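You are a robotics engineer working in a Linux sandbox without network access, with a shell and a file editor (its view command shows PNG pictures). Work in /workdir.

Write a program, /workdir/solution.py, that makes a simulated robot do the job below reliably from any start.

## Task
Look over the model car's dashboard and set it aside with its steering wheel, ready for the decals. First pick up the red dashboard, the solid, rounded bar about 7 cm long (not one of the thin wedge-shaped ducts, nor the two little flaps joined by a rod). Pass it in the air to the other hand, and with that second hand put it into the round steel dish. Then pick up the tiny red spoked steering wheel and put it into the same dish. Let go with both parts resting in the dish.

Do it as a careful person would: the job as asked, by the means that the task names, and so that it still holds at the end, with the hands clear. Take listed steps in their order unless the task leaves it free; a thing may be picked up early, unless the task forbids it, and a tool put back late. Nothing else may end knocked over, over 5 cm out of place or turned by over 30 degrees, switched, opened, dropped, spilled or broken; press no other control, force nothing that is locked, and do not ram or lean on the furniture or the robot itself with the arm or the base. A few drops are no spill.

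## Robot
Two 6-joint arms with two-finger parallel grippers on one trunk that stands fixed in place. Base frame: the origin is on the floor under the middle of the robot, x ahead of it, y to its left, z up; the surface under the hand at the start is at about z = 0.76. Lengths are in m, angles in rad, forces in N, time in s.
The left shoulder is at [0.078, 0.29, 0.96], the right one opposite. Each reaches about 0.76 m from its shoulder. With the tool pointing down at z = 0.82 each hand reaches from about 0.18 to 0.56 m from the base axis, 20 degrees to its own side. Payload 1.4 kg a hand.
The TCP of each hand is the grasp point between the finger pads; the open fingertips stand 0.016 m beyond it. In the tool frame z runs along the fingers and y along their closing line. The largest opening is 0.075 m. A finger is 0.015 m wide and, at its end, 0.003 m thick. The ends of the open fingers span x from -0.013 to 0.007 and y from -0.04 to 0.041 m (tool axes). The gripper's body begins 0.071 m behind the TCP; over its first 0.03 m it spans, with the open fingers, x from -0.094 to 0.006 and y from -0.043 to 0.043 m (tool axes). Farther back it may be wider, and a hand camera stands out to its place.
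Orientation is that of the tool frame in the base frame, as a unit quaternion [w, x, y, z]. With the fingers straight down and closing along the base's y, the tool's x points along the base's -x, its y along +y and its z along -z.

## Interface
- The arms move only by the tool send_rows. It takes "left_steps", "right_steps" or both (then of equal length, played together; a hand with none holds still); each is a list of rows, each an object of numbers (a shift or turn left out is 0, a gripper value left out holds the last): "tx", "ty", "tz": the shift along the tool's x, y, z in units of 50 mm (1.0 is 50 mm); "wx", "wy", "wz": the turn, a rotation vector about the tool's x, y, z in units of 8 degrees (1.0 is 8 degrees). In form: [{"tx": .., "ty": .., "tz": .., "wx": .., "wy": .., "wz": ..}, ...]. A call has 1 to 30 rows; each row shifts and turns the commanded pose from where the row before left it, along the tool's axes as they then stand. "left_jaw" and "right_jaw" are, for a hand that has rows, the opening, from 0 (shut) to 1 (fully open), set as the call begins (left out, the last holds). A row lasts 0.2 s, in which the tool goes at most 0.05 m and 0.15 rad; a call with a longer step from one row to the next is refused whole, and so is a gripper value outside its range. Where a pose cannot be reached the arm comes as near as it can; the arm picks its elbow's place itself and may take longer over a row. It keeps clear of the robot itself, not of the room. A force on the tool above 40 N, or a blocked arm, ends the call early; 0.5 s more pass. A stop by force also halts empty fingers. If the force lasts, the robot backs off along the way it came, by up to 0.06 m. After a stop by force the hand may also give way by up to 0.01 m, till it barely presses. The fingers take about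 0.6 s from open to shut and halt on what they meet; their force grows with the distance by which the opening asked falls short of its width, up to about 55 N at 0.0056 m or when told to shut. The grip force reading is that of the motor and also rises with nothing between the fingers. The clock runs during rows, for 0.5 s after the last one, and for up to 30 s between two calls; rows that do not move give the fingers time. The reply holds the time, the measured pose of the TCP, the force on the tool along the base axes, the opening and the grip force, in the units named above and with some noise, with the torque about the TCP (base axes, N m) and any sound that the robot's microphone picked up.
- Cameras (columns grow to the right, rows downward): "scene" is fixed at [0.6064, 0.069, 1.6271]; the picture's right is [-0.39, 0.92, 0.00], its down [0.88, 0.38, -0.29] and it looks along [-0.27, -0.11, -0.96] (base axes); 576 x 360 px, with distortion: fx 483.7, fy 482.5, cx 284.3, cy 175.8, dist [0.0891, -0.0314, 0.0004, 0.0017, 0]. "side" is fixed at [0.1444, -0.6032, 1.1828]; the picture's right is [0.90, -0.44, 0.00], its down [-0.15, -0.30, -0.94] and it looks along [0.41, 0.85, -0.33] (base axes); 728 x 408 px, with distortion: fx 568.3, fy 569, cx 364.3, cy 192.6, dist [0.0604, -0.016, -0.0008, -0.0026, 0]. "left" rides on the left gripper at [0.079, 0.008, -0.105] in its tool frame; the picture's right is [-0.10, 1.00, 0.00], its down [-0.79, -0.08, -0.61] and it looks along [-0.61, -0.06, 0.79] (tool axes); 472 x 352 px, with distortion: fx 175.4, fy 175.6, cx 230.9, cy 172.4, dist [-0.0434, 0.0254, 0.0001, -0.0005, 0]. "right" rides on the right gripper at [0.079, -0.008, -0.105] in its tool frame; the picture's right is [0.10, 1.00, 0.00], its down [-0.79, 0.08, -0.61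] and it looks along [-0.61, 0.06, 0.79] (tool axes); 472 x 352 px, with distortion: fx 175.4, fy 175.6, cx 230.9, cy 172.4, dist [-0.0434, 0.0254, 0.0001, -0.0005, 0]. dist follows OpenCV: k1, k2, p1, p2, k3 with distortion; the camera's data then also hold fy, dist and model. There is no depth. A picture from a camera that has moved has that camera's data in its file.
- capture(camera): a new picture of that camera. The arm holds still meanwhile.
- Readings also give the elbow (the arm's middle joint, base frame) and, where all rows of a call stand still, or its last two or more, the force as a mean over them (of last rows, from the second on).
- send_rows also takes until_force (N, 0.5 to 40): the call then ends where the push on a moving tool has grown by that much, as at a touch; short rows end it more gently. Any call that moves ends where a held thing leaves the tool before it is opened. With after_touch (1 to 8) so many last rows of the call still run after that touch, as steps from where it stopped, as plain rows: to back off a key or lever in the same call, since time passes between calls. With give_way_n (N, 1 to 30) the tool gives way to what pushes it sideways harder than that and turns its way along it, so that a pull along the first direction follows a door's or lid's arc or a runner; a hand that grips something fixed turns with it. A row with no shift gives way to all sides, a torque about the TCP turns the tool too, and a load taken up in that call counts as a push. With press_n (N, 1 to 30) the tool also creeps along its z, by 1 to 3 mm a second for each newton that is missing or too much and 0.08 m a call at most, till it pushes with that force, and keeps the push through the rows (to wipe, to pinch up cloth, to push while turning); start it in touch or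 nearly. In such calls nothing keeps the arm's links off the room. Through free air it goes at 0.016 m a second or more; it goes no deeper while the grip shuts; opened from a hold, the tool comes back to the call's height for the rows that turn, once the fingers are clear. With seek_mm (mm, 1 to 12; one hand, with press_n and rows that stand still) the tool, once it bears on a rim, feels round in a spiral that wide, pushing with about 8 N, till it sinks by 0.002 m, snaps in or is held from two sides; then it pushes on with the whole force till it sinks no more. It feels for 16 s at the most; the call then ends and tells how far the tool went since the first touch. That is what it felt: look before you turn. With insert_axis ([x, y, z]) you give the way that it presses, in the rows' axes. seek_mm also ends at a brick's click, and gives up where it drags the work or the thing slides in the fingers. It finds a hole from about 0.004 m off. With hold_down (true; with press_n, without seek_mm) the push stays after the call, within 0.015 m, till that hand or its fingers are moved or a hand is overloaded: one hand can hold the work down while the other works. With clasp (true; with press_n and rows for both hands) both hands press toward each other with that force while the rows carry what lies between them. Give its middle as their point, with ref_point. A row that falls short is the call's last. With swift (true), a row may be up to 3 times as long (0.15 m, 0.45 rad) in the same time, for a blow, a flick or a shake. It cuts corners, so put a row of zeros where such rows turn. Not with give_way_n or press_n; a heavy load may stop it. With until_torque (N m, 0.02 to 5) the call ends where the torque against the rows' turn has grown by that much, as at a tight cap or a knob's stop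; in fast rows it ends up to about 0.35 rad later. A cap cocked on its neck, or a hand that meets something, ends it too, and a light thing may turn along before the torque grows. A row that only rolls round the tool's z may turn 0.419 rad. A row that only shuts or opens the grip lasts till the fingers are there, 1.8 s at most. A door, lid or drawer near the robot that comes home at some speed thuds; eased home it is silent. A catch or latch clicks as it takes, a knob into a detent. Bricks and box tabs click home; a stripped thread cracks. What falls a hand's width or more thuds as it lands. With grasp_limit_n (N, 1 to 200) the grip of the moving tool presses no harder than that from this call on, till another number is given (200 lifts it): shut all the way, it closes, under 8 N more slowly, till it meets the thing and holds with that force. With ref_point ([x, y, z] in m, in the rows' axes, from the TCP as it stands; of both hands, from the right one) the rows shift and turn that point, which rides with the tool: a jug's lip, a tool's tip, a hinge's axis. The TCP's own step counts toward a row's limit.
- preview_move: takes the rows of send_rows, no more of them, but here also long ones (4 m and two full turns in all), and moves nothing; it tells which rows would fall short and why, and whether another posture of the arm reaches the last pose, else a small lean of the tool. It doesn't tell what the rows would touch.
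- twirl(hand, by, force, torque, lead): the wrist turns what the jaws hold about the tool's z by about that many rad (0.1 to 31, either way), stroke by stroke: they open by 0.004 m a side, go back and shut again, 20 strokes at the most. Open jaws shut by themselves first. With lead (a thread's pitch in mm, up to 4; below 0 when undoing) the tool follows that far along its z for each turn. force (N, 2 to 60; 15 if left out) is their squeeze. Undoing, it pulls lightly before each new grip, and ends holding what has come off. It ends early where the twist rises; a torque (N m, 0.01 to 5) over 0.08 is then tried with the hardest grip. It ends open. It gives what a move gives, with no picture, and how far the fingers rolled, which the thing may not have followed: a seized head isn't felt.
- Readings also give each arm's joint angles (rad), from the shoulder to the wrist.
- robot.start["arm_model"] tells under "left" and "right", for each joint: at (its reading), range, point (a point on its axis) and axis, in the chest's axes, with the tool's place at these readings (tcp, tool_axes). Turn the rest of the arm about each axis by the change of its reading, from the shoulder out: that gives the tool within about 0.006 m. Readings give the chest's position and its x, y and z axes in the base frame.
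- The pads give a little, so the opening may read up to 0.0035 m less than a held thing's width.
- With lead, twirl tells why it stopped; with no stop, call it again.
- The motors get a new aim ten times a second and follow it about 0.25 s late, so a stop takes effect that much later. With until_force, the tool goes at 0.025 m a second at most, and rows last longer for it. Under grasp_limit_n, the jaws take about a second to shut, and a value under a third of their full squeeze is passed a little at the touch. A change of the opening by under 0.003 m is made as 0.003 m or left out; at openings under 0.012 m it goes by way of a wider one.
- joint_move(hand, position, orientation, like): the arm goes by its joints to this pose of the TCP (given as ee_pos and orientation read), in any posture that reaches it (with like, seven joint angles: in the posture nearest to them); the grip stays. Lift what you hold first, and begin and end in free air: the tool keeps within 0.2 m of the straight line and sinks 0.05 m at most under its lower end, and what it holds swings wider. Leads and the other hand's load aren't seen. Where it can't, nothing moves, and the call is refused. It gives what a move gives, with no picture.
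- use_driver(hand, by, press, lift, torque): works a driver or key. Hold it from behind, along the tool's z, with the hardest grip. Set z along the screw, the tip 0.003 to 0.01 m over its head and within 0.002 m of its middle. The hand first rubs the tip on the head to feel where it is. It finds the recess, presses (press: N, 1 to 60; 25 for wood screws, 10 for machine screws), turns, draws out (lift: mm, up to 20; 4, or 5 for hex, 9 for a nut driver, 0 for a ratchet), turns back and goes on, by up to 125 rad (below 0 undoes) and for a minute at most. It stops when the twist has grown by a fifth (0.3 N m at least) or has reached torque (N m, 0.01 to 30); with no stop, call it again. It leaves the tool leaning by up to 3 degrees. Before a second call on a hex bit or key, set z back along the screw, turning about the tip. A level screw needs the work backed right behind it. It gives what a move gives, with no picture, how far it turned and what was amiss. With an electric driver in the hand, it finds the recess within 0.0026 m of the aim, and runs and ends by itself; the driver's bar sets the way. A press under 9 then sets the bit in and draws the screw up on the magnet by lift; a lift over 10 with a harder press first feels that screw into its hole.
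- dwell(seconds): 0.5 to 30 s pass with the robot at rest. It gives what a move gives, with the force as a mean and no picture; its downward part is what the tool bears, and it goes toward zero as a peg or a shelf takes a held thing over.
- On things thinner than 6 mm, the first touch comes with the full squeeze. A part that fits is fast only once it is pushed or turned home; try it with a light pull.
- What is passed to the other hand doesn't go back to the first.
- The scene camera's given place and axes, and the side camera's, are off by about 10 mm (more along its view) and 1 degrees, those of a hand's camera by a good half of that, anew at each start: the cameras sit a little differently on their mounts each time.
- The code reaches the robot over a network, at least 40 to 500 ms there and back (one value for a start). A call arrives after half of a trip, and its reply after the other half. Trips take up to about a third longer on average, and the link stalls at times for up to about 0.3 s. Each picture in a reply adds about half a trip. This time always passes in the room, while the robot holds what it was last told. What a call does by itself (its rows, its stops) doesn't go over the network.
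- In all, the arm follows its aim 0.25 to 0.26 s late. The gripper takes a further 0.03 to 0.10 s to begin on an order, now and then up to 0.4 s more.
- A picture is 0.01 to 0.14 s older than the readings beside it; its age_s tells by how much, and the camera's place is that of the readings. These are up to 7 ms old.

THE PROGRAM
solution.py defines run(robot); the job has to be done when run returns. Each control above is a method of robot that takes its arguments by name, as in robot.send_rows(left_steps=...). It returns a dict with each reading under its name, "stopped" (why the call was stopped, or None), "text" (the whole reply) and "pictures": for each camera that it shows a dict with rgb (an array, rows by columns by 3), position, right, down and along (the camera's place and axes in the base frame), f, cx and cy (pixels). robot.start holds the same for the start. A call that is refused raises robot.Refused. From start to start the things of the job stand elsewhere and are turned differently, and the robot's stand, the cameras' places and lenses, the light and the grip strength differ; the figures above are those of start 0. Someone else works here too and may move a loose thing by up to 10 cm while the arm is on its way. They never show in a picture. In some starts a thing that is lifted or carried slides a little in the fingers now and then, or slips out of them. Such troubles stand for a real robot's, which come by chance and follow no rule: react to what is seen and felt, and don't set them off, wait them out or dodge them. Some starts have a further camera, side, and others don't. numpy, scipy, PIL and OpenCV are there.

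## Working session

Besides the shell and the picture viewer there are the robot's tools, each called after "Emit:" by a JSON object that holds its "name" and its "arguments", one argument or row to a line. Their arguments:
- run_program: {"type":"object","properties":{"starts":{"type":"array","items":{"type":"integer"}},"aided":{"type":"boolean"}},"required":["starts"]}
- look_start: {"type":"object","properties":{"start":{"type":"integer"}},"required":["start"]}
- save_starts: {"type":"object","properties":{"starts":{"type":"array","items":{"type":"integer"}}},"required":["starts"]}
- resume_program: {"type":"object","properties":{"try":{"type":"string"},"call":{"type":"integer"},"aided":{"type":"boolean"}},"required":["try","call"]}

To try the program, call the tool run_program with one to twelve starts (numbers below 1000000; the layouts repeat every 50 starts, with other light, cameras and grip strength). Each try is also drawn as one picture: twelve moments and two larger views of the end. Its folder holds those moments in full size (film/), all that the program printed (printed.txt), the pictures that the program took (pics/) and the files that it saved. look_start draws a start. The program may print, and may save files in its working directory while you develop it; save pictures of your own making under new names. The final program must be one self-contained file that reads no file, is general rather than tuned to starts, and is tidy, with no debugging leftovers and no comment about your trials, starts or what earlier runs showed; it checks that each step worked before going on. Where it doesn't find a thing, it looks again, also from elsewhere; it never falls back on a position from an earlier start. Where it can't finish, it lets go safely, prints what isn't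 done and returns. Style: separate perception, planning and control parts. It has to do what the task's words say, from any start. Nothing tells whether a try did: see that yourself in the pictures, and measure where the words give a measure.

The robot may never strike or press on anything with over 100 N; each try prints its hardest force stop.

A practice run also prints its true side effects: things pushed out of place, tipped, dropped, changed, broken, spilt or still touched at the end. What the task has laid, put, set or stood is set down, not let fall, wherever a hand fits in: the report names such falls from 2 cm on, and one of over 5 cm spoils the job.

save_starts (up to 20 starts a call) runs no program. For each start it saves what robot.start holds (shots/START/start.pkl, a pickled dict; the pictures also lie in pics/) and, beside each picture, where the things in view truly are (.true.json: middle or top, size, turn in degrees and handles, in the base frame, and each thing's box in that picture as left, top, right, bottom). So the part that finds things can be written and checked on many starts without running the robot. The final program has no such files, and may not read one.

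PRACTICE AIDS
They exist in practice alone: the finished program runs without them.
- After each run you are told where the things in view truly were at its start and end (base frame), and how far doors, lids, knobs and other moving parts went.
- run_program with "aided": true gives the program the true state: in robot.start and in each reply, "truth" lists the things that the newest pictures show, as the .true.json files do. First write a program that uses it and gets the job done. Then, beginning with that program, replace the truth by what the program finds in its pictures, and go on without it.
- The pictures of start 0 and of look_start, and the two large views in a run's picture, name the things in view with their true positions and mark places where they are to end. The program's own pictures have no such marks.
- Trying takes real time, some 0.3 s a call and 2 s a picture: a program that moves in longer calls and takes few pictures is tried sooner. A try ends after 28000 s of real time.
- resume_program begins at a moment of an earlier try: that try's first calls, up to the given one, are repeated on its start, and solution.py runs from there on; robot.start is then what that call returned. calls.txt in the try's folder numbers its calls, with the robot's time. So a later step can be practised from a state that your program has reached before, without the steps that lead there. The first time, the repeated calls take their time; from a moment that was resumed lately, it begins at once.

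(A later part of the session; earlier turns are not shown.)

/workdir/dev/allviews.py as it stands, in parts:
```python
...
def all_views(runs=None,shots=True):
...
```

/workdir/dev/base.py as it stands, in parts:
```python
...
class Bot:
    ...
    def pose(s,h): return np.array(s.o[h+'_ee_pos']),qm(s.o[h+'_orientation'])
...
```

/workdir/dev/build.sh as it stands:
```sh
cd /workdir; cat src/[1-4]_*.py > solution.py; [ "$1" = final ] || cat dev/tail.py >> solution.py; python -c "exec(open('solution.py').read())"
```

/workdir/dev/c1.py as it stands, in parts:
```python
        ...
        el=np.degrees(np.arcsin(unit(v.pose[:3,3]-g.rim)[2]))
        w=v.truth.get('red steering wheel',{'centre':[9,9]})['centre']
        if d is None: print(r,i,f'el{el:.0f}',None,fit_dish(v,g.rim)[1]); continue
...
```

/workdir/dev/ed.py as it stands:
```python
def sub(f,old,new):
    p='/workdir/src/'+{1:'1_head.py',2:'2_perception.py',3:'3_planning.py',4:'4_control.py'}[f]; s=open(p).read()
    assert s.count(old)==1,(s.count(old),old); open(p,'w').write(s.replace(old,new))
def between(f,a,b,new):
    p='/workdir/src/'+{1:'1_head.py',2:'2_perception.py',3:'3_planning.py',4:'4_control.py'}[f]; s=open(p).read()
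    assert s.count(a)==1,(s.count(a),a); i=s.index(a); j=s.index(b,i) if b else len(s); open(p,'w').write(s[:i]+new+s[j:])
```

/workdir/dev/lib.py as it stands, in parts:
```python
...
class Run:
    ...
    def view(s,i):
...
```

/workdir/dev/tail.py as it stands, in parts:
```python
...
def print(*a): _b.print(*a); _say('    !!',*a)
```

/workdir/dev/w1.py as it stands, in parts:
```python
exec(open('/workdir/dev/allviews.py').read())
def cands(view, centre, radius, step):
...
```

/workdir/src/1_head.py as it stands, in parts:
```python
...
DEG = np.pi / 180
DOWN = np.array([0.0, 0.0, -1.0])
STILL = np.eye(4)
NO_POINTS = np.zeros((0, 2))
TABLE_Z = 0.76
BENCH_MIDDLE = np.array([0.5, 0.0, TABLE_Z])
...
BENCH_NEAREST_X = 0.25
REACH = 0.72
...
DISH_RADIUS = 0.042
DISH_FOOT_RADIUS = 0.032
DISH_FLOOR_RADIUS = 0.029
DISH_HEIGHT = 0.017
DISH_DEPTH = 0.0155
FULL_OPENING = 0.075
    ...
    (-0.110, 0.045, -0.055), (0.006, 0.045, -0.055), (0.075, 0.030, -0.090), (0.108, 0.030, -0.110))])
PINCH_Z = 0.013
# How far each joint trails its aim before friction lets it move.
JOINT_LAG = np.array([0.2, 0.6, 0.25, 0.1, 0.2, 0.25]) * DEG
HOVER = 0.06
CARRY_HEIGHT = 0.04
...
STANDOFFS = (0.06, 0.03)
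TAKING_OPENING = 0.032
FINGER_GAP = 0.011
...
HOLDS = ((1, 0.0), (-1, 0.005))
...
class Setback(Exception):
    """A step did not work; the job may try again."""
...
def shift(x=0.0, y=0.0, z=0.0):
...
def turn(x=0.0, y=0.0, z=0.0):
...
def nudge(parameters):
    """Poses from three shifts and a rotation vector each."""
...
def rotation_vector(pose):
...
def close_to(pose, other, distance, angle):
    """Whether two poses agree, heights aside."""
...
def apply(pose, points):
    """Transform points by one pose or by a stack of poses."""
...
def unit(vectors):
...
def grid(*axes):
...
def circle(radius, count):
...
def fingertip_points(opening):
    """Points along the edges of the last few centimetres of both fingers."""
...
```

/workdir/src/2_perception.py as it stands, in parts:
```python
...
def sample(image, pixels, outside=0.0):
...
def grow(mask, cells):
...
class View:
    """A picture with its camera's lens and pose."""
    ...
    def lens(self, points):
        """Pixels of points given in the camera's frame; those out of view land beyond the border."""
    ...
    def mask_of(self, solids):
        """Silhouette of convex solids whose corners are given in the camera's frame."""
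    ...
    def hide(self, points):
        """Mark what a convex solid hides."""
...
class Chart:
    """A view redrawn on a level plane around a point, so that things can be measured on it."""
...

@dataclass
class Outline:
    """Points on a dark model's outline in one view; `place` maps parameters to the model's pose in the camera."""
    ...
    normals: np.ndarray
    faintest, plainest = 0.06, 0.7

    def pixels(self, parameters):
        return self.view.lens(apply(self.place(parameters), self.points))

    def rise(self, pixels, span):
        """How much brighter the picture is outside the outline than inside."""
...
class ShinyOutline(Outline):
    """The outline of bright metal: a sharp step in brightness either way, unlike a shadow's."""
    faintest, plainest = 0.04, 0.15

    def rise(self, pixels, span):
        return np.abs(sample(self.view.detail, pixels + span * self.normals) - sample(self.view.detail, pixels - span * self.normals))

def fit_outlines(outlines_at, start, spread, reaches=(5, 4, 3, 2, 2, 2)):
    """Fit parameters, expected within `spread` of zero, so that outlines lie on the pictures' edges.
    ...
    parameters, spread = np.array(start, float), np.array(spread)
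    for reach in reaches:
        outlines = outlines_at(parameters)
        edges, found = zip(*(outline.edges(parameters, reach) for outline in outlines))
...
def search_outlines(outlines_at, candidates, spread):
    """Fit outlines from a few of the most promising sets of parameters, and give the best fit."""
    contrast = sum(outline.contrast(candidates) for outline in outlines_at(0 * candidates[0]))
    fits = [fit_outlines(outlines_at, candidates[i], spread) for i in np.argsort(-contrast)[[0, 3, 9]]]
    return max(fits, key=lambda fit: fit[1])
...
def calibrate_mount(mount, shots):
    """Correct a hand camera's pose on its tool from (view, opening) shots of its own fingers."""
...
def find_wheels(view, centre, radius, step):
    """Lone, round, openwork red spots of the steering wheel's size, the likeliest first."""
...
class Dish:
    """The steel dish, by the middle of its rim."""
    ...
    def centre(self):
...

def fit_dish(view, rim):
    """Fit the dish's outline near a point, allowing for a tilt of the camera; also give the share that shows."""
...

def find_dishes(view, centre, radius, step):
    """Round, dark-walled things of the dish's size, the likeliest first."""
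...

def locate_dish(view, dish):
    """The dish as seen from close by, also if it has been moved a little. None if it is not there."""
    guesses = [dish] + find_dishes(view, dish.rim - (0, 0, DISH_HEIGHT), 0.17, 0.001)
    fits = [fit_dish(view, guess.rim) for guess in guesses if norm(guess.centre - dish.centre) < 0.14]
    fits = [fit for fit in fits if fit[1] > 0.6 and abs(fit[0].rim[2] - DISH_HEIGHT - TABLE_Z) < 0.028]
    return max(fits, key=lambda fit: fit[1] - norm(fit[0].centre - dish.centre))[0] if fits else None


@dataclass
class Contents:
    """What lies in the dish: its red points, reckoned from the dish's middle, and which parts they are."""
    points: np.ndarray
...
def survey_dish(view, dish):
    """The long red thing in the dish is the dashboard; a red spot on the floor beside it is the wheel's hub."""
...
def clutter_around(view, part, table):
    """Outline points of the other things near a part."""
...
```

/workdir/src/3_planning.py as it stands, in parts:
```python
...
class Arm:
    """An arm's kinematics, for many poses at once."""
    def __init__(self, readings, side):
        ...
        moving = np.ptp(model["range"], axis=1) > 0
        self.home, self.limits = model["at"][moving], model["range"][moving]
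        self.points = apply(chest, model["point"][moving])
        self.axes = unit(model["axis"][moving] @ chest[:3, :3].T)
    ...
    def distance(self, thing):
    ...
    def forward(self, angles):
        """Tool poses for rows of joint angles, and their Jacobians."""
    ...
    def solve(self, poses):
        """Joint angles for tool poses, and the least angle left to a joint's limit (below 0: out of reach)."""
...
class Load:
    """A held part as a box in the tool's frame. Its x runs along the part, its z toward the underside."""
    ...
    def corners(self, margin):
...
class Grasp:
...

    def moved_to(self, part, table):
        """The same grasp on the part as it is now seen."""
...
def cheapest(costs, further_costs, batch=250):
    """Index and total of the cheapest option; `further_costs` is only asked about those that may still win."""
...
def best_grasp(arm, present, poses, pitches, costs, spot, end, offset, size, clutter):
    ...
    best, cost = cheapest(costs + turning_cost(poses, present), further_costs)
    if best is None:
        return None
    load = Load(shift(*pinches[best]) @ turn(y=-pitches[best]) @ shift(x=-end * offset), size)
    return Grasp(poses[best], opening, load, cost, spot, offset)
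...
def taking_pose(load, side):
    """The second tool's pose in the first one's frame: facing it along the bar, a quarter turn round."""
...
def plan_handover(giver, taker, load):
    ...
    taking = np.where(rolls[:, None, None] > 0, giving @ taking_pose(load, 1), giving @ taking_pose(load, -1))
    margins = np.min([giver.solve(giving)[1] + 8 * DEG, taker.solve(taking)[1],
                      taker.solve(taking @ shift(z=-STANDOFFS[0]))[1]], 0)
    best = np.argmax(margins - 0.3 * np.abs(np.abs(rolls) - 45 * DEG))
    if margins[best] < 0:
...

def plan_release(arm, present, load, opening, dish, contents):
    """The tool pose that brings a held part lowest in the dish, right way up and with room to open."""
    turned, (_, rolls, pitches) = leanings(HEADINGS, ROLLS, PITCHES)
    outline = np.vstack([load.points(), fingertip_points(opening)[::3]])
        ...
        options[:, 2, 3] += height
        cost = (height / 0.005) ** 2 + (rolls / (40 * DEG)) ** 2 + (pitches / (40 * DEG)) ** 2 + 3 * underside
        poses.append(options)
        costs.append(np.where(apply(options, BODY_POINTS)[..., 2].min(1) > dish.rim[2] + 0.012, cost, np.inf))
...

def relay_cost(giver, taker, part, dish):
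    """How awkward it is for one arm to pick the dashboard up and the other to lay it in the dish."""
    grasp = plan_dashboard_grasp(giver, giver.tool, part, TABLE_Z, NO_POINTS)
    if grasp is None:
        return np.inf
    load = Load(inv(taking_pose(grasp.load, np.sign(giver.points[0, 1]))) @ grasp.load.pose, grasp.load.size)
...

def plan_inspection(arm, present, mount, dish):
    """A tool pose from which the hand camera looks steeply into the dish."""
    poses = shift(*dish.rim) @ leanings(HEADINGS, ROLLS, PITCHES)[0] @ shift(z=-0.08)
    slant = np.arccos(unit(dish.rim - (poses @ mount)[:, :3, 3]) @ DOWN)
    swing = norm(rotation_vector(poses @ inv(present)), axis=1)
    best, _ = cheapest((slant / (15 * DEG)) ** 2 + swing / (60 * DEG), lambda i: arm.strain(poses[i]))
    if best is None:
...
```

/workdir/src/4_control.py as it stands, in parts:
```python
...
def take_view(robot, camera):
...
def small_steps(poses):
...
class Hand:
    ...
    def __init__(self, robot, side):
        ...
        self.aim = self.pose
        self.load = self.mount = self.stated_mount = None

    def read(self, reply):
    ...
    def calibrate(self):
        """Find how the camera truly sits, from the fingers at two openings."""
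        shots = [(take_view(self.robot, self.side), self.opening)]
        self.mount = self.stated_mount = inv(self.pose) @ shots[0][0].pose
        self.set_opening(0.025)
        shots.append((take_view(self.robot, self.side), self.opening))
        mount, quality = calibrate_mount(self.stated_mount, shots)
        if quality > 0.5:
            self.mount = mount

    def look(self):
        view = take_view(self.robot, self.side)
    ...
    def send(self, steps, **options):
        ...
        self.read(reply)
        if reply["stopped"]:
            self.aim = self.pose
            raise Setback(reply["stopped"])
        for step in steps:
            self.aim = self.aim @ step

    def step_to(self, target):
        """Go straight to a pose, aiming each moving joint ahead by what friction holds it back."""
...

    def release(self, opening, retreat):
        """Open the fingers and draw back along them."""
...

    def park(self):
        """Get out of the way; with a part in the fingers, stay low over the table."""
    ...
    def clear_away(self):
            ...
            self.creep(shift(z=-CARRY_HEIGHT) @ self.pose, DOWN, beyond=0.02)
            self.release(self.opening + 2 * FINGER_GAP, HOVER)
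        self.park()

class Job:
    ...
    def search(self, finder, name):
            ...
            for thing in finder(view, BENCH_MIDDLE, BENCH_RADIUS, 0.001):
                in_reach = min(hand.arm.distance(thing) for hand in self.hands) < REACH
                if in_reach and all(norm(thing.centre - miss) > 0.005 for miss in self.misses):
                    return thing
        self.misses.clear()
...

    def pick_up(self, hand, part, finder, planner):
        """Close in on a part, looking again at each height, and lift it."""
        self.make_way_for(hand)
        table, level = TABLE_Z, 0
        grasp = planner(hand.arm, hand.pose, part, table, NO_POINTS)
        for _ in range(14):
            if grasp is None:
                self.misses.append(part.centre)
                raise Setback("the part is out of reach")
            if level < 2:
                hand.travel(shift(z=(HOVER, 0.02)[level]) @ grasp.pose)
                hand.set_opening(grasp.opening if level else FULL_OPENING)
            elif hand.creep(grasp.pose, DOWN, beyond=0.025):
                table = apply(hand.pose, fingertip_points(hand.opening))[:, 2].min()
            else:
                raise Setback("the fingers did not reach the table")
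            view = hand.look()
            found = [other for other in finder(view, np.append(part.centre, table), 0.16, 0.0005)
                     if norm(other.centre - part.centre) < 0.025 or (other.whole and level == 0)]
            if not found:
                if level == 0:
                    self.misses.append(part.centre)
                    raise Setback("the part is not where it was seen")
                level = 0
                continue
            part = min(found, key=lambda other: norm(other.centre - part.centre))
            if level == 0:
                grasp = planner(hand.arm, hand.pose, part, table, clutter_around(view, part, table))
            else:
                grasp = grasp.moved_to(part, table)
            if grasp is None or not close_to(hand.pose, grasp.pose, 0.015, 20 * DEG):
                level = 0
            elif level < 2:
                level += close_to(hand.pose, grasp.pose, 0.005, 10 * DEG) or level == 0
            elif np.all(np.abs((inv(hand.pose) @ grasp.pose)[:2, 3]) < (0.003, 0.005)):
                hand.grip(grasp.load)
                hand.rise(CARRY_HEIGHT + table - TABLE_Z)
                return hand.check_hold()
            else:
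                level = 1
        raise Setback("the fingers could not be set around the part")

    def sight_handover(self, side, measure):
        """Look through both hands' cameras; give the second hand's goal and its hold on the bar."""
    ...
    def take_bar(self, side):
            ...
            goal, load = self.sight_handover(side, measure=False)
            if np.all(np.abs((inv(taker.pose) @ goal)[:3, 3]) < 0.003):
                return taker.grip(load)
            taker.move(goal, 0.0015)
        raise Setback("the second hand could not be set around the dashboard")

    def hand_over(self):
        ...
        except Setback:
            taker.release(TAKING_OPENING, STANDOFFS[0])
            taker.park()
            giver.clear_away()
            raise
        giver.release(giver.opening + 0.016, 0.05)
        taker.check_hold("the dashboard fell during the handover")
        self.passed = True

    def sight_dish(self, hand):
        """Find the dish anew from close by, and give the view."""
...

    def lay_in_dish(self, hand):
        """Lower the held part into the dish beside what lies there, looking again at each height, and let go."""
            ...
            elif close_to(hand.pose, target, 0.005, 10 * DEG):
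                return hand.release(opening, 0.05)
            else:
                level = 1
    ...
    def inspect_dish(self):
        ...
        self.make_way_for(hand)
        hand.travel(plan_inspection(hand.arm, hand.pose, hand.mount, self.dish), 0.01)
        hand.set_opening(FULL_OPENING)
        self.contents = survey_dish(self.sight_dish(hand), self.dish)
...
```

```bash
cd /workdir && cat > dev/c3.py <<'EOF'
exec(open('/workdir/dev/lib.py').read())
REF={'008_start0':{75:(7,8,3),94:(5,8,2),118:(3,9,3),150:(0,2,0),154:(-1,3,-1),167:(-2,4,-2)},
'008_start1':{105:(-2,-10,-11),108:(0,-11,-13),117:(2,-10,-14),168:(-5,-6,-8),172:(-5,-4,-9),183:(-1,-3,-8)},
'008_start2':{185:(3,-11,-12),188:(5,-10,-14),191:(5,-9,-13),201:(7,-7,-15),384:(-3,-5,-15),388:(0,-6,-17),412:(-3,-5,-14),417:(-1,-8,-17),421:(1,-7,-18),446:(-3,-5,-14),452:(-1,-7,-17),461:(3,-4,-16)},
'008_start3':{79:(-1,-4,3),131:(-4,2,1),134:(-4,2,0),146:(-4,2,0),224:(-9,2,1)}}
V=[]
for r,D in REF.items():
    R=Run('runs/'+r)
    for i,e in D.items():
        v=R.view(i); t=v.truth['steel parts dish']['centre']; ref=np.array([*t[:2],.777])+np.array(e)/1000
        V.append((f'{r[-1]}:{i}',v,ref,np.degrees(np.arcsin(unit(v.pose[:3,3]-ref)[2]))))
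def fit(view, rim, slack, foot, plain, calm, seeds, sel):
    class O(ShinyOutline):
        plainest=plain
        def contrast(self,c):
            px=self.pixels(c); s=np.minimum(self.rise(px,2),plain)
            if calm: s=s-calm*np.minimum(np.abs(sample(self.view.tone,px+3*self.normals)-sample(self.view.tone,px+8*self.normals)),2*plain)
            return s.sum(-1)
    covered = grow(view.hidden | (view.red > 0.3), 2)
    edges = np.stack([circle(DISH_RADIUS, 90), circle(DISH_FOOT_RADIUS, 90) - (0, 0, DISH_HEIGHT)])
    sight = unit(rim - view.pose[:3, 3]); level = unit(np.cross(sight, DOWN))
    freedoms = block_diag([level, np.cross(level, sight), sight], [level, np.cross(level, DOWN)])
    place=lambda p: inv(view.pose) @ shift(*rim) @ nudge(p @ freedoms)
    def outlines_at(parameters):
        in_camera = apply(place(parameters), edges); pixels = view.lens(in_camera)
        normals = unit((np.roll(pixels, 1, 1) - np.roll(pixels, -1, 1))[..., ::-1] * (1, -1))
        keep = sample(covered, pixels, outside=1.0) < 0.5
        keep[1] &= (sample(grow(view.mask_of(in_camera[:1]), 2), pixels[1]) < 0.5)&foot
        return [O(view, place, edges[keep], normals[keep])]
    n=int(slack/0.0026); offsets=np.linspace(-slack,slack,2*n+1)
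    C=grid(offsets,offsets,np.linspace(-slack,slack,5)*1.2,np.linspace(-9,9,5)*DEG,[0]).reshape(-1,5)
    con=outlines_at(0*C[0])[0].contrast(C)
    fits=[fit_outlines(outlines_at,C[i],[0.02,0.02,0.008]+[4*DEG]*2,(3,3,2,2,2)) for i in np.argsort(-con)[seeds]]
    p,q=max(fits,key=(lambda f:f[1]) if not sel else lambda f:outlines_at(0*C[0])[0].contrast(f[0]))
    return rim+(p@freedoms)[:3], q*min(len(outlines_at(p)[0].points)/55,1)
for cfg in eval(sys.argv[1]):
    rng=np.random.default_rng(0); bad=[[],[]]; Q=[[],[]]
    for n,v,ref,el in V:
        for k,(err,slack) in enumerate(((.012,.018),(.004,.006))):
            for _ in range(2):
                p,q=fit(v,ref+rng.uniform(-err,err,3),slack,*cfg)
                if norm(p-ref)>.005: bad[k].append(f'{n}@{el:.0f}/{q:.2f}')
                else: Q[k].append(q)
    print(cfg,*[(len(b),b[:8],np.round(np.percentile(q,[0,10,50]),2)) for b,q in zip(bad,Q)],sep='\n   ')
EOF
(python dev/c3.py "[(f,p,c,[0,3,9],s) for f in (False,) for p in (.15,.4) for c in (0,.5) for s in (0,1)]" > /tmp/a &  python dev/c3.py "[(f,p,c,[0,3,9],s) for f in (True,) for p in (.15,.4) for c in (0,.5) for s in (0,1)]" > /tmp/b; wait; cat /tmp/a /tmp/b | tr -d "'")
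```

```text
(False, 0.15, 0, [0, 3, 9], 0)
   (8, [1:183@22/0.67, 2:388@27/0.70, 2:388@27/0.69, 2:417@32/0.67, 2:421@27/0.68, 2:446@35/0.72, 2:461@30/0.58, 3:134@25/0.70], array([0.61, 0.78, 0.89]))
   (2, [2:388@27/0.72, 2:421@27/0.66], array([0.6 , 0.79, 0.89]))
(False, 0.15, 0, [0, 3, 9], 1)
   (9, [1:183@22/0.67, 2:384@31/0.59, 2:388@27/0.63, 2:388@27/0.69, 2:417@32/0.53, 2:421@27/0.62, 2:446@35/0.72, 2:461@30/0.51], array([0.61, 0.75, 0.89]))
   (2, [2:421@27/0.62, 2:452@32/0.46], array([0.58, 0.76, 0.89]))
(False, 0.15, 0.5, [0, 3, 9], 0)
   (15, [1:105@54/0.63, 1:108@45/0.70, 1:183@22/0.82, 2:185@60/0.61, 2:191@47/0.58, 2:384@31/0.59, 2:388@27/0.70, 2:417@32/0.68], array([0.66, 0.78, 0.91]))
   (2, [1:183@22/0.78, 2:384@31/0.70], array([0.74, 0.79, 0.89]))
(False, 0.15, 0.5, [0, 3, 9], 1)
   (20, [0:118@74/0.68, 0:118@74/0.60, 0:154@25/0.54, 1:105@54/0.63, 1:108@45/0.70, 1:183@22/0.77, 2:185@60/0.60, 2:188@52/0.56], array([0.66, 0.8 , 0.92]))
   (2, [1:183@22/0.69, 2:384@31/0.68], array([0.7 , 0.78, 0.89]))
(False, 0.4, 0, [0, 3, 9], 0)
   (17, [2:384@31/0.78, 2:388@27/0.70, 2:388@27/0.62, 2:412@35/0.72, 2:417@32/0.60, 2:417@32/0.62, 2:421@27/0.42, 2:446@35/0.41], array([0.66, 0.78, 0.9 ]))
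   (3, [2:384@31/0.68, 2:388@27/0.66, 2:421@27/0.62], array([0.57, 0.79, 0.89]))
(False, 0.4, 0, [0, 3, 9], 1)
   (20, [0:167@20/0.66, 1:105@54/0.63, 1:183@22/0.64, 2:384@31/0.78, 2:388@27/0.59, 2:388@27/0.62, 2:412@35/0.37, 2:417@32/0.44], array([0.66, 0.76, 0.89]))
   (3, [2:384@31/0.68, 2:388@27/0.66, 2:421@27/0.62], array([0.57, 0.78, 0.89]))
(False, 0.4, 0.5, [0, 3, 9], 0)
   (16, [1:108@45/0.61, 1:183@22/0.77, 2:185@60/0.63, 2:201@43/0.69, 2:384@31/0.78, 2:388@27/0.70, 2:412@35/0.67, 2:412@35/0.69], array([0.65, 0.78, 0.91]))
   (0, [], array([0.74, 0.78, 0.89]))
(False, 0.4, 0.5, [0, 3, 9], 1)
   (19, [1:105@54/0.63, 1:108@45/0.56, 1:117@39/0.68, 1:183@22/0.00, 2:185@60/0.63, 2:191@47/0.58, 2:201@43/0.69, 2:384@31/0.78], array([0.71, 0.8 , 0.91]))
   (1, [2:388@27/0.58], array([0.71, 0.78, 0.89]))
(True, 0.15, 0, [0, 3, 9], 0)
   (16, [1:168@32/0.57, 1:172@26/0.57, 1:183@22/0.56, 1:183@22/0.60, 2:388@27/0.65, 2:412@35/0.59, 2:412@35/0.60, 2:417@32/0.56], array([0.55, 0.66, 0.78]))
   (6, [1:183@22/0.51, 1:183@22/0.49, 2:384@31/0.57, 2:388@27/0.65, 2:421@27/0.60, 3:134@25/0.63], array([0.57, 0.64, 0.76]))
(True, 0.15, 0, [0, 3, 9], 1)
   (20, [0:154@25/0.51, 0:167@20/0.58, 1:168@32/0.51, 1:172@26/0.51, 1:183@22/0.56, 1:183@22/0.42, 2:384@31/0.46, 2:388@27/0.57], array([0.59, 0.64, 0.79]))
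   (6, [1:183@22/0.51, 1:183@22/0.49, 2:384@31/0.57, 2:388@27/0.65, 2:421@27/0.60, 2:446@35/0.58], array([0.57, 0.62, 0.76]))
(True, 0.15, 0.5, [0, 3, 9], 0)
   (22, [0:150@32/0.56, 0:154@25/0.50, 0:167@20/0.39, 1:105@54/0.63, 1:172@26/0.58, 1:183@22/0.56, 1:183@22/0.49, 2:185@60/0.61], array([0.52, 0.69, 0.78]))
   (7, [2:384@31/0.44, 2:412@35/0.39, 2:412@35/0.60, 2:417@32/0.49, 2:421@27/0.60, 2:446@35/0.58, 3:134@25/0.62], array([0.4 , 0.65, 0.77]))
(True, 0.15, 0.5, [0, 3, 9], 1)
   (27, [0:118@74/0.68, 0:118@74/0.60, 0:150@32/0.52, 0:154@25/0.34, 0:167@20/0.35, 1:105@54/0.63, 1:168@32/0.49, 1:172@26/0.51], array([0.52, 0.7 , 0.77]))
   (9, [2:384@31/0.44, 2:412@35/0.34, 2:412@35/0.55, 2:417@32/0.43, 2:421@27/0.36, 2:446@35/0.58, 2:452@32/0.43, 3:134@25/0.49], array([0.4 , 0.65, 0.77]))
(True, 0.4, 0, [0, 3, 9], 0)
   (25, [0:154@25/0.53, 1:172@26/0.57, 1:172@26/0.70, 1:183@22/0.44, 1:183@22/0.50, 2:384@31/0.24, 2:384@31/0.23, 2:388@27/0.57], array([0.58, 0.7 , 0.82]))
   (6, [1:172@26/0.58, 2:388@27/0.59, 2:412@35/0.59, 2:446@35/0.58, 2:446@35/0.57, 3:134@25/0.67], array([0.64, 0.7 , 0.77]))
(True, 0.4, 0, [0, 3, 9], 1)
   (29, [0:150@32/0.64, 0:154@25/0.42, 0:167@20/0.56, 1:105@54/0.63, 1:172@26/0.47, 1:172@26/0.70, 1:183@22/0.44, 1:183@22/0.42], array([0.66, 0.71, 0.82]))
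   (7, [1:172@26/0.58, 2:388@27/0.59, 2:412@35/0.59, 2:446@35/0.58, 2:446@35/0.57, 3:134@25/0.67, 3:146@20/0.62], array([0.64, 0.68, 0.76]))
(True, 0.4, 0.5, [0, 3, 9], 0)
   (25, [0:150@32/0.64, 1:108@45/0.61, 1:172@26/0.50, 1:183@22/0.42, 2:185@60/0.63, 2:201@43/0.69, 2:384@31/0.48, 2:384@31/0.60], array([0.65, 0.69, 0.79]))
   (4, [2:388@27/0.42, 2:412@35/0.60, 2:417@32/0.37, 2:446@35/0.58], array([0.53, 0.71, 0.78]))
(True, 0.4, 0.5, [0, 3, 9], 1)
   (27, [0:150@32/0.64, 1:105@54/0.63, 1:108@45/0.56, 1:172@26/0.49, 1:183@22/0.49, 2:185@60/0.63, 2:191@47/0.58, 2:201@43/0.69], array([0.57, 0.7 , 0.79]))
   (5, [2:384@31/0.57, 2:388@27/0.42, 2:412@35/0.57, 2:417@32/0.37, 2:446@35/0.58], array([0.53, 0.7 , 0.77]))
```

```bash
cd /workdir && (python dev/c3.py "[(False,p,0,s,0) for p in (.15,) for s in ([0,2,5,10,20,40],[0,1,2,4,8,16,32,64,128])]" > /tmp/a &  python dev/c3.py "[(False,p,0,s,0) for p in (.07,.1) for s in ([0,3,9],[0,2,5,10,20,40])]" > /tmp/b; wait; cat /tmp/a /tmp/b | tr -d "'")
```

```text
(False, 0.15, 0, [0, 2, 5, 10, 20, 40], 0)
   (5, [1:183@22/0.71, 2:417@32/0.65, 2:446@35/0.78, 2:452@32/0.63, 2:461@30/0.60], array([0.69, 0.78, 0.9 ]))
   (0, [], array([0.74, 0.8 , 0.89]))
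(False, 0.15, 0, [0, 1, 2, 4, 8, 16, 32, 64, 128], 0)
   (7, [1:183@22/0.71, 2:388@27/0.70, 2:417@32/0.62, 2:421@27/0.71, 2:452@32/0.67, 2:461@30/0.62, 2:461@30/0.65], array([0.76, 0.8 , 0.9 ]))
   (0, [], array([0.74, 0.8 , 0.9 ]))
(False, 0.07, 0, [0, 3, 9], 0)
   (14, [0:154@25/0.69, 1:172@26/0.71, 1:183@22/0.74, 1:183@22/0.62, 2:384@31/0.67, 2:388@27/0.73, 2:417@32/0.71, 2:417@32/0.68], array([0.54, 0.72, 0.9 ]))
   (3, [2:384@31/0.75, 2:421@27/0.61, 2:421@27/0.69], array([0.62, 0.77, 0.9 ]))
(False, 0.07, 0, [0, 2, 5, 10, 20, 40], 0)
   (8, [0:118@74/0.66, 1:183@22/0.75, 1:183@22/0.53, 2:421@27/0.66, 2:452@32/0.66, 2:461@30/0.62, 3:134@25/0.69, 3:146@20/0.77], array([0.59, 0.75, 0.89]))
   (1, [2:421@27/0.70], array([0.74, 0.8 , 0.9 ]))
(False, 0.1, 0, [0, 3, 9], 0)
   (11, [0:167@20/0.67, 1:183@22/0.62, 2:384@31/0.69, 2:388@27/0.70, 2:388@27/0.77, 2:412@35/0.61, 2:417@32/0.68, 2:421@27/0.68], array([0.61, 0.78, 0.89]))
   (4, [2:388@27/0.64, 2:388@27/0.64, 2:421@27/0.61, 2:421@27/0.66], array([0.63, 0.8 , 0.89]))
(False, 0.1, 0, [0, 2, 5, 10, 20, 40], 0)
   (9, [1:183@22/0.74, 1:183@22/0.83, 2:384@31/0.78, 2:388@27/0.72, 2:421@27/0.68, 2:421@27/0.69, 2:452@32/0.59, 2:461@30/0.63], array([0.72, 0.78, 0.9 ]))
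   (1, [2:421@27/0.69], array([0.74, 0.8 , 0.9 ]))
```

```bash
cd /workdir && python - <<'EOF'
exec(open('/workdir/dev/ed.py').read())
sub(1,'DISH_FOOT_RADIUS = 0.032\n','')
between(2,'def fit_dish','def find_dishes','''def fit_dish(view, rim, slack=0.018):
    """Fit the dish's rim near a point, allowing for a tilt of the camera; also give the share of it that shows."""
    covered = grow(view.hidden | (view.red > 0.3), 2)
    edge = circle(DISH_RADIUS, 90)
    sight = unit(rim - view.pose[:3, 3])
    level = unit(np.cross(sight, DOWN))
    freedoms = block_diag([level, np.cross(level, sight), sight], [level, np.cross(level, DOWN)])

    def place(parameters):
        return inv(view.pose) @ shift(*rim) @ nudge(parameters @ freedoms)

    def outlines_at(parameters):
        pixels = view.lens(apply(place(parameters), edge))
        normals = unit((np.roll(pixels, 1, 0) - np.roll(pixels, -1, 0))[:, ::-1] * (1, -1))
        keep = sample(covered, pixels, outside=1.0) < 0.5
        return [ShinyOutline(view, place, edge[keep], normals[keep])]

    offsets = np.linspace(-slack, slack, 2 * int(slack / 0.0025) + 1)
    candidates = grid(offsets, offsets, np.linspace(-1.2, 1.2, 5) * slack, np.linspace(-9, 9, 5) * DEG, [0])
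    parameters, quality = search_outlines(outlines_at, candidates.reshape(-1, 5), [0.02, 0.02, 0.008] + [4 * DEG] * 2)
    return Dish(rim + (parameters @ freedoms)[:3]), quality * min(len(outlines_at(parameters)[0].points) / 55, 1)


''')
between(2,'def locate_dish','@dataclass\nclass Contents','''def locate_dish(view, dish):
    """The dish as seen from close by, also if it has been moved a little. None if it is not there."""
    fits = [fit_dish(view, dish.rim, slack=0.006)]
    if fits[0][1] < 0.85:
        guesses = [dish] + find_dishes(view, dish.rim - (0, 0, DISH_HEIGHT), 0.17, 0.001)
        fits += [fit_dish(view, guess.rim) for guess in guesses if norm(guess.centre - dish.centre) < 0.14]
    fits = [fit for fit in fits if fit[1] > 0.62 and abs(fit[0].rim[2] - DISH_HEIGHT - TABLE_Z) < 0.028]
    return max(fits, key=lambda fit: fit[1] - 2 * norm(fit[0].rim - dish.rim))[0] if fits else None


''')
sub(2,"    faintest, plainest = 0.06, 0.7\n","    faintest, plainest = 0.06, 0.7\n    reaches = 5, 4, 3, 2, 2, 2\n")
sub(2,"    faintest, plainest = 0.04, 0.15\n","    faintest, plainest = 0.04, 0.15\n    reaches = 3, 3, 2, 2, 2\n")
sub(2,"def fit_outlines(outlines_at, start, spread, reaches=(5, 4, 3, 2, 2, 2)):","def fit_outlines(outlines_at, start, spread):")
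sub(2,"    for reach in reaches:\n","    for reach in outlines_at(parameters)[0].reaches:\n")
sub(2,"[[0, 3, 9]]]","[[0, 2, 5, 10, 20, 40]]]")

# planning
sub(3,'''    margins = np.min([giver.solve(giving)[1] + 8 * DEG, taker.solve(taking)[1],
                      taker.solve(taking @ shift(z=-STANDOFFS[0]))[1]], 0)
''','''    margins = np.min([giver.solve(giving)[1], giver.solve(giving @ shift(z=-STANDOFFS[1]))[1] + 5 * DEG,
                      taker.solve(taking)[1], taker.solve(taking @ shift(z=-STANDOFFS[0]))[1]], 0)
''')
sub(3,'''def plan_release(arm, present, load, opening, dish, contents):
    """The tool pose that brings a held part lowest in the dish, right way up and with room to open."""
''','''def slant(poses, dish):
    """How far from straight down the hand camera looks into the dish."""
    return np.arccos(unit(dish.rim - apply(poses, [CAMERA_PLACE])[:, 0]) @ DOWN)


def plan_release(arm, present, load, opening, dish, contents):
    """The tool pose that brings a held part low in the dish, right way up, in plain view and with room to open."""
''')
sub(3,'''        cost = (height / 0.005) ** 2 + (rolls / (40 * DEG)) ** 2 + (pitches / (40 * DEG)) ** 2 + 3 * underside
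''','''        cost = ((height / 0.005) ** 2 + (rolls / (40 * DEG)) ** 2 + (pitches / (40 * DEG)) ** 2 + 3 * underside
                + (np.maximum(slant(options, dish) - 50 * DEG, 0) / (7 * DEG)) ** 2)
''')
sub(3,'''def plan_inspection(arm, present, mount, dish):''','''def plan_inspection(arm, present, dish):''')
sub(3,'''    slant = np.arccos(unit(dish.rim - (poses @ mount)[:, :3, 3]) @ DOWN)
''','')
sub(3,'cheapest((slant / (15 * DEG))','cheapest((slant(poses, dish) / (15 * DEG))')
sub(3,'''    if best is None:
        raise Setback("the dish is out of reach")
    return poses[best]''','''    return None if best is None else poses[best]''')
sub(3,'cost\n\n\n\ndef relay_cost','cost\n\n\ndef relay_cost')
sub(1,'PINCH_Z = 0.013\n','CAMERA_PLACE = (0.079, 0.0, -0.105)\nPINCH_Z = 0.013\n')
EOF
cat > dev/p1.py <<'EOF'
exec(open('/workdir/dev/lib.py').read())
# wheel release plans for recorded dish contents
for r,i in (('008_start0',118),('008_start1',123),('008_start2',208),('008_start3',98)):
    R=Run('runs/'+r); v=R.view(i); t=v.truth['steel parts dish']['centre']; d=locate_dish(v,Dish(np.array([*t[:2],.777]))); c=survey_dish(v,d)
    a=Arm(R.L[0][2],'right'); load=Load(shift(0.001,0,PINCH_Z)@turn(y=5*DEG),(.016,.016,.003))
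    p,cost=plan_release(a,a.tool,load,0.025,d,c)
    print(r,Rotation.from_matrix(p[:3,:3]).as_euler('ZXY',degrees=True).round(),cost.round(1),'slant',np.degrees(slant(p[None],d)).round(),((p@load.pose)[:3,3]-d.rim+(0,0,DISH_DEPTH))*1000,np.degrees(a.solve(p[None])[0]).round())
g=Arm(R.L[0][2],'left'); t=Arm(R.L[0][2],'right')
for pitch in (10,0,-15,-30):
  for end,off in HOLDS:
    load=Load(shift(0,0,PINCH_Z)@turn(y=-pitch*DEG)@shift(x=-end*off),(.067,.012,.008))
    p,s=plan_handover(g,t,load); q=p@taking_pose(load,s)
    print(pitch,p[:3,3],Rotation.from_matrix(p[:3,:3]).as_euler('ZYX',degrees=True).round(),*[np.degrees(a.solve(x[None])[0][0]).round() for a,x in((g,p),(g,p@shift(z=-.03)),(t,q))])
EOF
python dev/p1.py
```

```text
008_start0 [-50.  25. 175.] 1.8 slant [49.] [-13.     -10.       8.7719] [[19. 58. 68. 29. 86. 71.]]
008_start1 [ -0.  20. 160.] 5.0 slant [62.] [-17.      -8.       8.8212] [[21. 63. 58. 32. 80. 27.]]
008_start2 [-30.  25. 160.] 2.2 slant [56.] [17.     -5.      6.8231] [[10. 66. 56. 27. 85. 46.]]
008_start3 [ 60. -25. 155.] 5.1 slant [60.] [11.    14.     9.662] [[ 33.  62.  60.  24.  99. -35.]]
10 [ 0.4048 -0.0323  0.8291] [ 27.  -7. 135.] [  47.   28.  129.  -22.   83. -106.] [  46.   21.  133.  -20.   83. -107.] [20. 59. 63. 58. 45.  0.]
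10 [ 0.4001 -0.034   0.8291] [ 27.  -7. 135.] [  47.   28.  129.  -23.   84. -106.] [  47.   20.  134.  -20.   83. -106.] [20. 58. 65. 57. 45.  0.]
0 [0.4137 0.0465 0.8306] [ 150.    0. -145.] [24. 57. 61. 66. 55. -8.] [ 22.  57.  56.  73.  55. -10.] [ 49.  31. 135. -41.  81. -97.]
0 [0.4181 0.044  0.8306] [ 150.    0. -145.] [24. 58. 59. 67. 55. -8.] [ 22.  58.  53.  74.  55. -10.] [ 48.  31. 135. -40.  80. -97.]
-15 [0.4131 0.049  0.8289] [ 151.   11. -134.] [ 20.  51.  76.  52.  43. -13.] [ 17.  50.  73.  59.  43. -17.] [ 53.  29. 125. -19.  92. -88.]
-15 [0.417  0.0458 0.8289] [ 151.   11. -134.] [ 20.  52.  74.  53.  43. -13.] [ 18.  51.  71.  60.  43. -17.] [ 52.  29. 125. -19.  91. -89.]
-30 [0.4119 0.0101 0.828 ] [ 152.   21. -131.] [24. 46. 87. 30. 40. -6.] [ 21.  44.  86.  37.  39. -11.] [ 52.  27. 129. -20.  98. -81.]
-30 [0.4151 0.0463 0.828 ] [ 152.   21. -131.] [ 19.  46.  88.  36.  39. -13.] [ 16.  44.  86.  43.  38. -18.] [ 55.  31. 121. -16. 101. -79.]
```

```bash
cd /workdir && python - <<'EOF'
exec(open('/workdir/dev/ed.py').read())
sub(4,'''        self.load = self.mount = self.stated_mount = None
''','''        self.first_shot = View(robot.start["pictures"][side]), self.opening
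        self.stated_mount = inv(self.pose) @ self.first_shot[0].pose
        self.load = self.mount = None
''')
between(4,'''        shots = [(take_view(self.robot, self.side), self.opening)]''','    def look','''        self.set_opening(0.025)
        shots = self.first_shot, (take_view(self.robot, self.side), self.opening)
        mount, quality = calibrate_mount(self.stated_mount, shots)
        self.mount = mount if quality > 0.5 else self.stated_mount

''')
sub(4,'''        if reply["stopped"]:
            self.aim = self.pose
            raise Setback(reply["stopped"])
''','''        if reply["stopped"] or "out of reach" in reply["text"]:
            self.aim = self.pose
            raise Setback(reply["stopped"] or "a move fell short")
''')
between(4,'    def step_to','    def move','''    def follow(self, poses):
        """Lead the aim through a series of poses, and let the arm come to rest."""
        steps = small_steps([self.aim, *poses])
        for first in range(0, len(steps), 27):
            self.send(steps[first:first + 27] + [STILL] * 3)

    def step_to(self, target):
        """Go straight to a pose, aiming each moving joint ahead by what friction holds it back."""
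        path = self.arm.path(self.pose, target)
        lead = self.arm.solve(self.aim[None])[0][0] - path[0]
        drift = np.clip(lead - np.clip(lead, -JOINT_LAG - DEG, JOINT_LAG + DEG), -2 * DEG, 2 * DEG)
        aims = []
        for change, angles in zip(np.diff(path, axis=0), path[1:]):
            lead = lead + (drift + np.sign(change) * JOINT_LAG - lead) * np.minimum(np.abs(change) / (2 * DEG), 1)
            aims.append(np.clip(angles + lead, *self.arm.limits.T))
        self.follow(self.arm.forward(np.array(aims))[0])
        lag = inv(self.pose) @ self.aim
        if norm(lag[:3, 3]) > 0.04 or norm(rotation_vector(lag)) > 8 * DEG:
            self.follow([self.pose])
            raise Setback("something held the arm back")

''')
sub(3,'''        self.home, self.limits = model["at"][moving], model["range"][moving]
''','''        self.home, self.limits = model["at"][moving], model["range"][moving] + (DEG, -DEG)
''')
sub(4,'''                in_reach = min(hand.arm.distance(thing) for hand in self.hands) < REACH
                if in_reach and all(''','''                in_reach = min(hand.arm.distance(thing) for hand in self.hands) < REACH
                on_bench = thing.centre[0] > BENCH_NEAREST_X
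                if in_reach and on_bench and all(''')
between(4,'    def pick_up','    def sight_handover','''    def pick_up(self, hand, part, finder, planner):
        """Close in on a part, looking again at each height, and lift it."""
        self.make_way_for(hand)
        table, level, allowance = TABLE_Z, 0, np.zeros(2)
        grasp = planner(hand.arm, hand.pose, part, table, NO_POINTS)
        for _ in range(14):
            if grasp is None:
                self.misses.append(part.centre)
                raise Setback("the part is out of reach")
            if level < 2:
                hand.travel(shift(*allowance, (HOVER, 0.02)[level]) @ grasp.pose)
                hand.set_opening(grasp.opening if level else FULL_OPENING)
            elif hand.creep(shift(*allowance) @ grasp.pose, DOWN, beyond=0.025):
                table = apply(hand.pose, fingertip_points(hand.opening))[:, 2].min()
            else:
                raise Setback("the fingers did not reach the table")
            view = hand.look()
            found = [other for other in finder(view, np.append(part.centre, table), 0.16, 0.0005)
                     if norm(other.centre - part.centre) < 0.025 or (other.whole and level == 0)]
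            if not found:
                if level == 0:
                    self.misses.append(part.centre)
                    raise Setback("the part is not where it was seen")
                level = 0
                continue
            part = min(found, key=lambda other: norm(other.centre - part.centre))
            if level == 0:
                grasp = planner(hand.arm, hand.pose, part, table, clutter_around(view, part, table))
            else:
                grasp = grasp.moved_to(part, table)
            if grasp is None or not close_to(hand.pose, grasp.pose, 0.015, 20 * DEG):
                level = 0
            elif level < 2:
                level += close_to(hand.pose, shift(*allowance) @ grasp.pose, 0.005, 10 * DEG) or level == 0
            elif np.all(np.abs((inv(hand.pose) @ grasp.pose)[:2, 3]) < (0.003, 0.005)):
                hand.grip(grasp.load)
                hand.rise(CARRY_HEIGHT + table - TABLE_Z)
                return hand.check_hold()
            else:
                level, allowance = 1, allowance + np.clip((grasp.pose - hand.pose)[:2, 3] / 2, -0.003, 0.003)
        raise Setback("the fingers could not be set around the part")

''')
sub(4,'''            if np.all(np.abs((inv(taker.pose) @ goal)[:3, 3]) < 0.003):
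                return taker.grip(load)
            taker.move(goal, 0.0015)
''','''            miss = apply(inv(taker.pose) @ goal, (0, 0, PINCH_Z)) - (0, 0, PINCH_Z)
            if np.all(np.abs(miss) < 0.0035):
                return taker.grip(load)
            taker.move(taker.pose @ shift(*miss), 0.0015)
''')
sub(4,'''        giver.release(giver.opening + 0.016, 0.05)
        taker.check_hold("the dashboard fell during the handover")
        self.passed = True
''','''        giver.let_go(giver.opening + 0.016)
        self.passed = taker.holds()
        giver.draw_back(STANDOFFS[1])
        taker.check_hold("the dashboard fell during the handover")
''')
between(4,'    def release(','    def park','''    def let_go(self, opening):
        self.load = None
        self.set_opening(opening)

    def draw_back(self, distance):
        self.move(self.pose @ shift(z=-distance), 0.01)

''')
sub(4,'''            self.release(self.opening + 2 * FINGER_GAP, HOVER)
''','''            self.let_go(self.opening + 2 * FINGER_GAP)
''')
sub(4,'''            taker.release(TAKING_OPENING, STANDOFFS[0])
''','''            taker.let_go(TAKING_OPENING)
            taker.draw_back(STANDOFFS[0])
''')
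sub(4,'''                return hand.release(opening, 0.05)
''','''                hand.let_go(opening)
                return hand.draw_back(0.04)
''')
between(4,'    def sight_dish','    def lay_in_dish','''    def dish_lost(self, complaint):
        """Forget the dish's place, so that it is searched for again."""
        self.misses.append(self.dish.centre)
        self.dish = None
        return Setback(complaint)

    def sight_dish(self, hand):
        """Find the dish anew from close by, and give the view."""
        view = hand.look()
        if hand.load:
            view.hide(apply(hand.pose, hand.load.corners(0.003)))
        dish = locate_dish(view, self.dish)
        if dish is None:
            raise self.dish_lost("the dish is not where it was seen")
        self.dish = dish
        return view

''')
sub(4,'''                    raise Setback("the dish is out of reach")
''','''                    raise self.dish_lost("the dish is out of reach")
''')
sub(4,'''        hand.travel(plan_inspection(hand.arm, hand.pose, hand.mount, self.dish), 0.01)
''','''        pose = plan_inspection(hand.arm, hand.pose, self.dish)
        if pose is None:
            raise self.dish_lost("the dish is out of reach")
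        hand.travel(pose, 0.01)
''')
EOF
sh dev/build.sh; cat > dev/w5.py <<'EOF'
exec(open('/workdir/dev/allviews.py').read())
st=Counter()
for n,v in all_views(runs=['008']):
    w=v.truth.get('red steering wheel')
    if not w or (n[0]!='s' and v.cam=='left'): continue
    F=[f for f in find_wheels(v,BENCH_MIDDLE,0.4,0.001) if 0.25<f.centre[0]<0.8]
    d=[round(norm(f.centre-w['centre'][:2])*1000) for f in F]
    dish=v.truth.get('steel parts dish',{'centre':[9,9]})
    vis=Chart(v,w['centre'],.763,.03,.01).seen.all() and w['centre'][2]<.765 and norm(np.subtract(w['centre'][:2],dish['centre'][:2]))>.04
    ok=bool(d) and d[0]<45
    st[v.cam,vis,ok]+=1
    if (vis and not ok) or any(x>=45 for x in d): print(n,v.cam,vis,d,round(norm(v.pose[:3,3]-w['centre']),2))
print(st)
EOF
python dev/w5.py | sed 's/np.\(True\|False\)_/\1/g' | paste - - -
```

```text
s0:side side True [2, 276] 0.79	s1:right right True [] 0.49	s2:right right True [] 0.48
s9:right right True [16, 192] 0.38	s13:side side True [10, 288] 1.07	s16:right right True [18, 272] 0.33
s18:scene scene True [12, 246] 1.07	s19:scene scene True [17, 242] 1.07	008_start1:4 right True [] 0.5
008_start1:123 right True [9, 170] 0.21	008_start2:4 right True [] 0.48	008_start2:6 right True [] 0.48
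008_start2:185 right False [333] 0.14	008_start3:131 right False [107] 0.13	Counter({('right', False, False): 77, ('right', False, True): 36, ('right', True, True): 36, ('scene', True, True): 35, ('left', False, False): 18, ('side', True, True): 14, ('side', False, False): 8, ('scene', False, False): 7, ('right', True, False): 5, ('left', True, True): 2, ('scene', False, True): 1})
```

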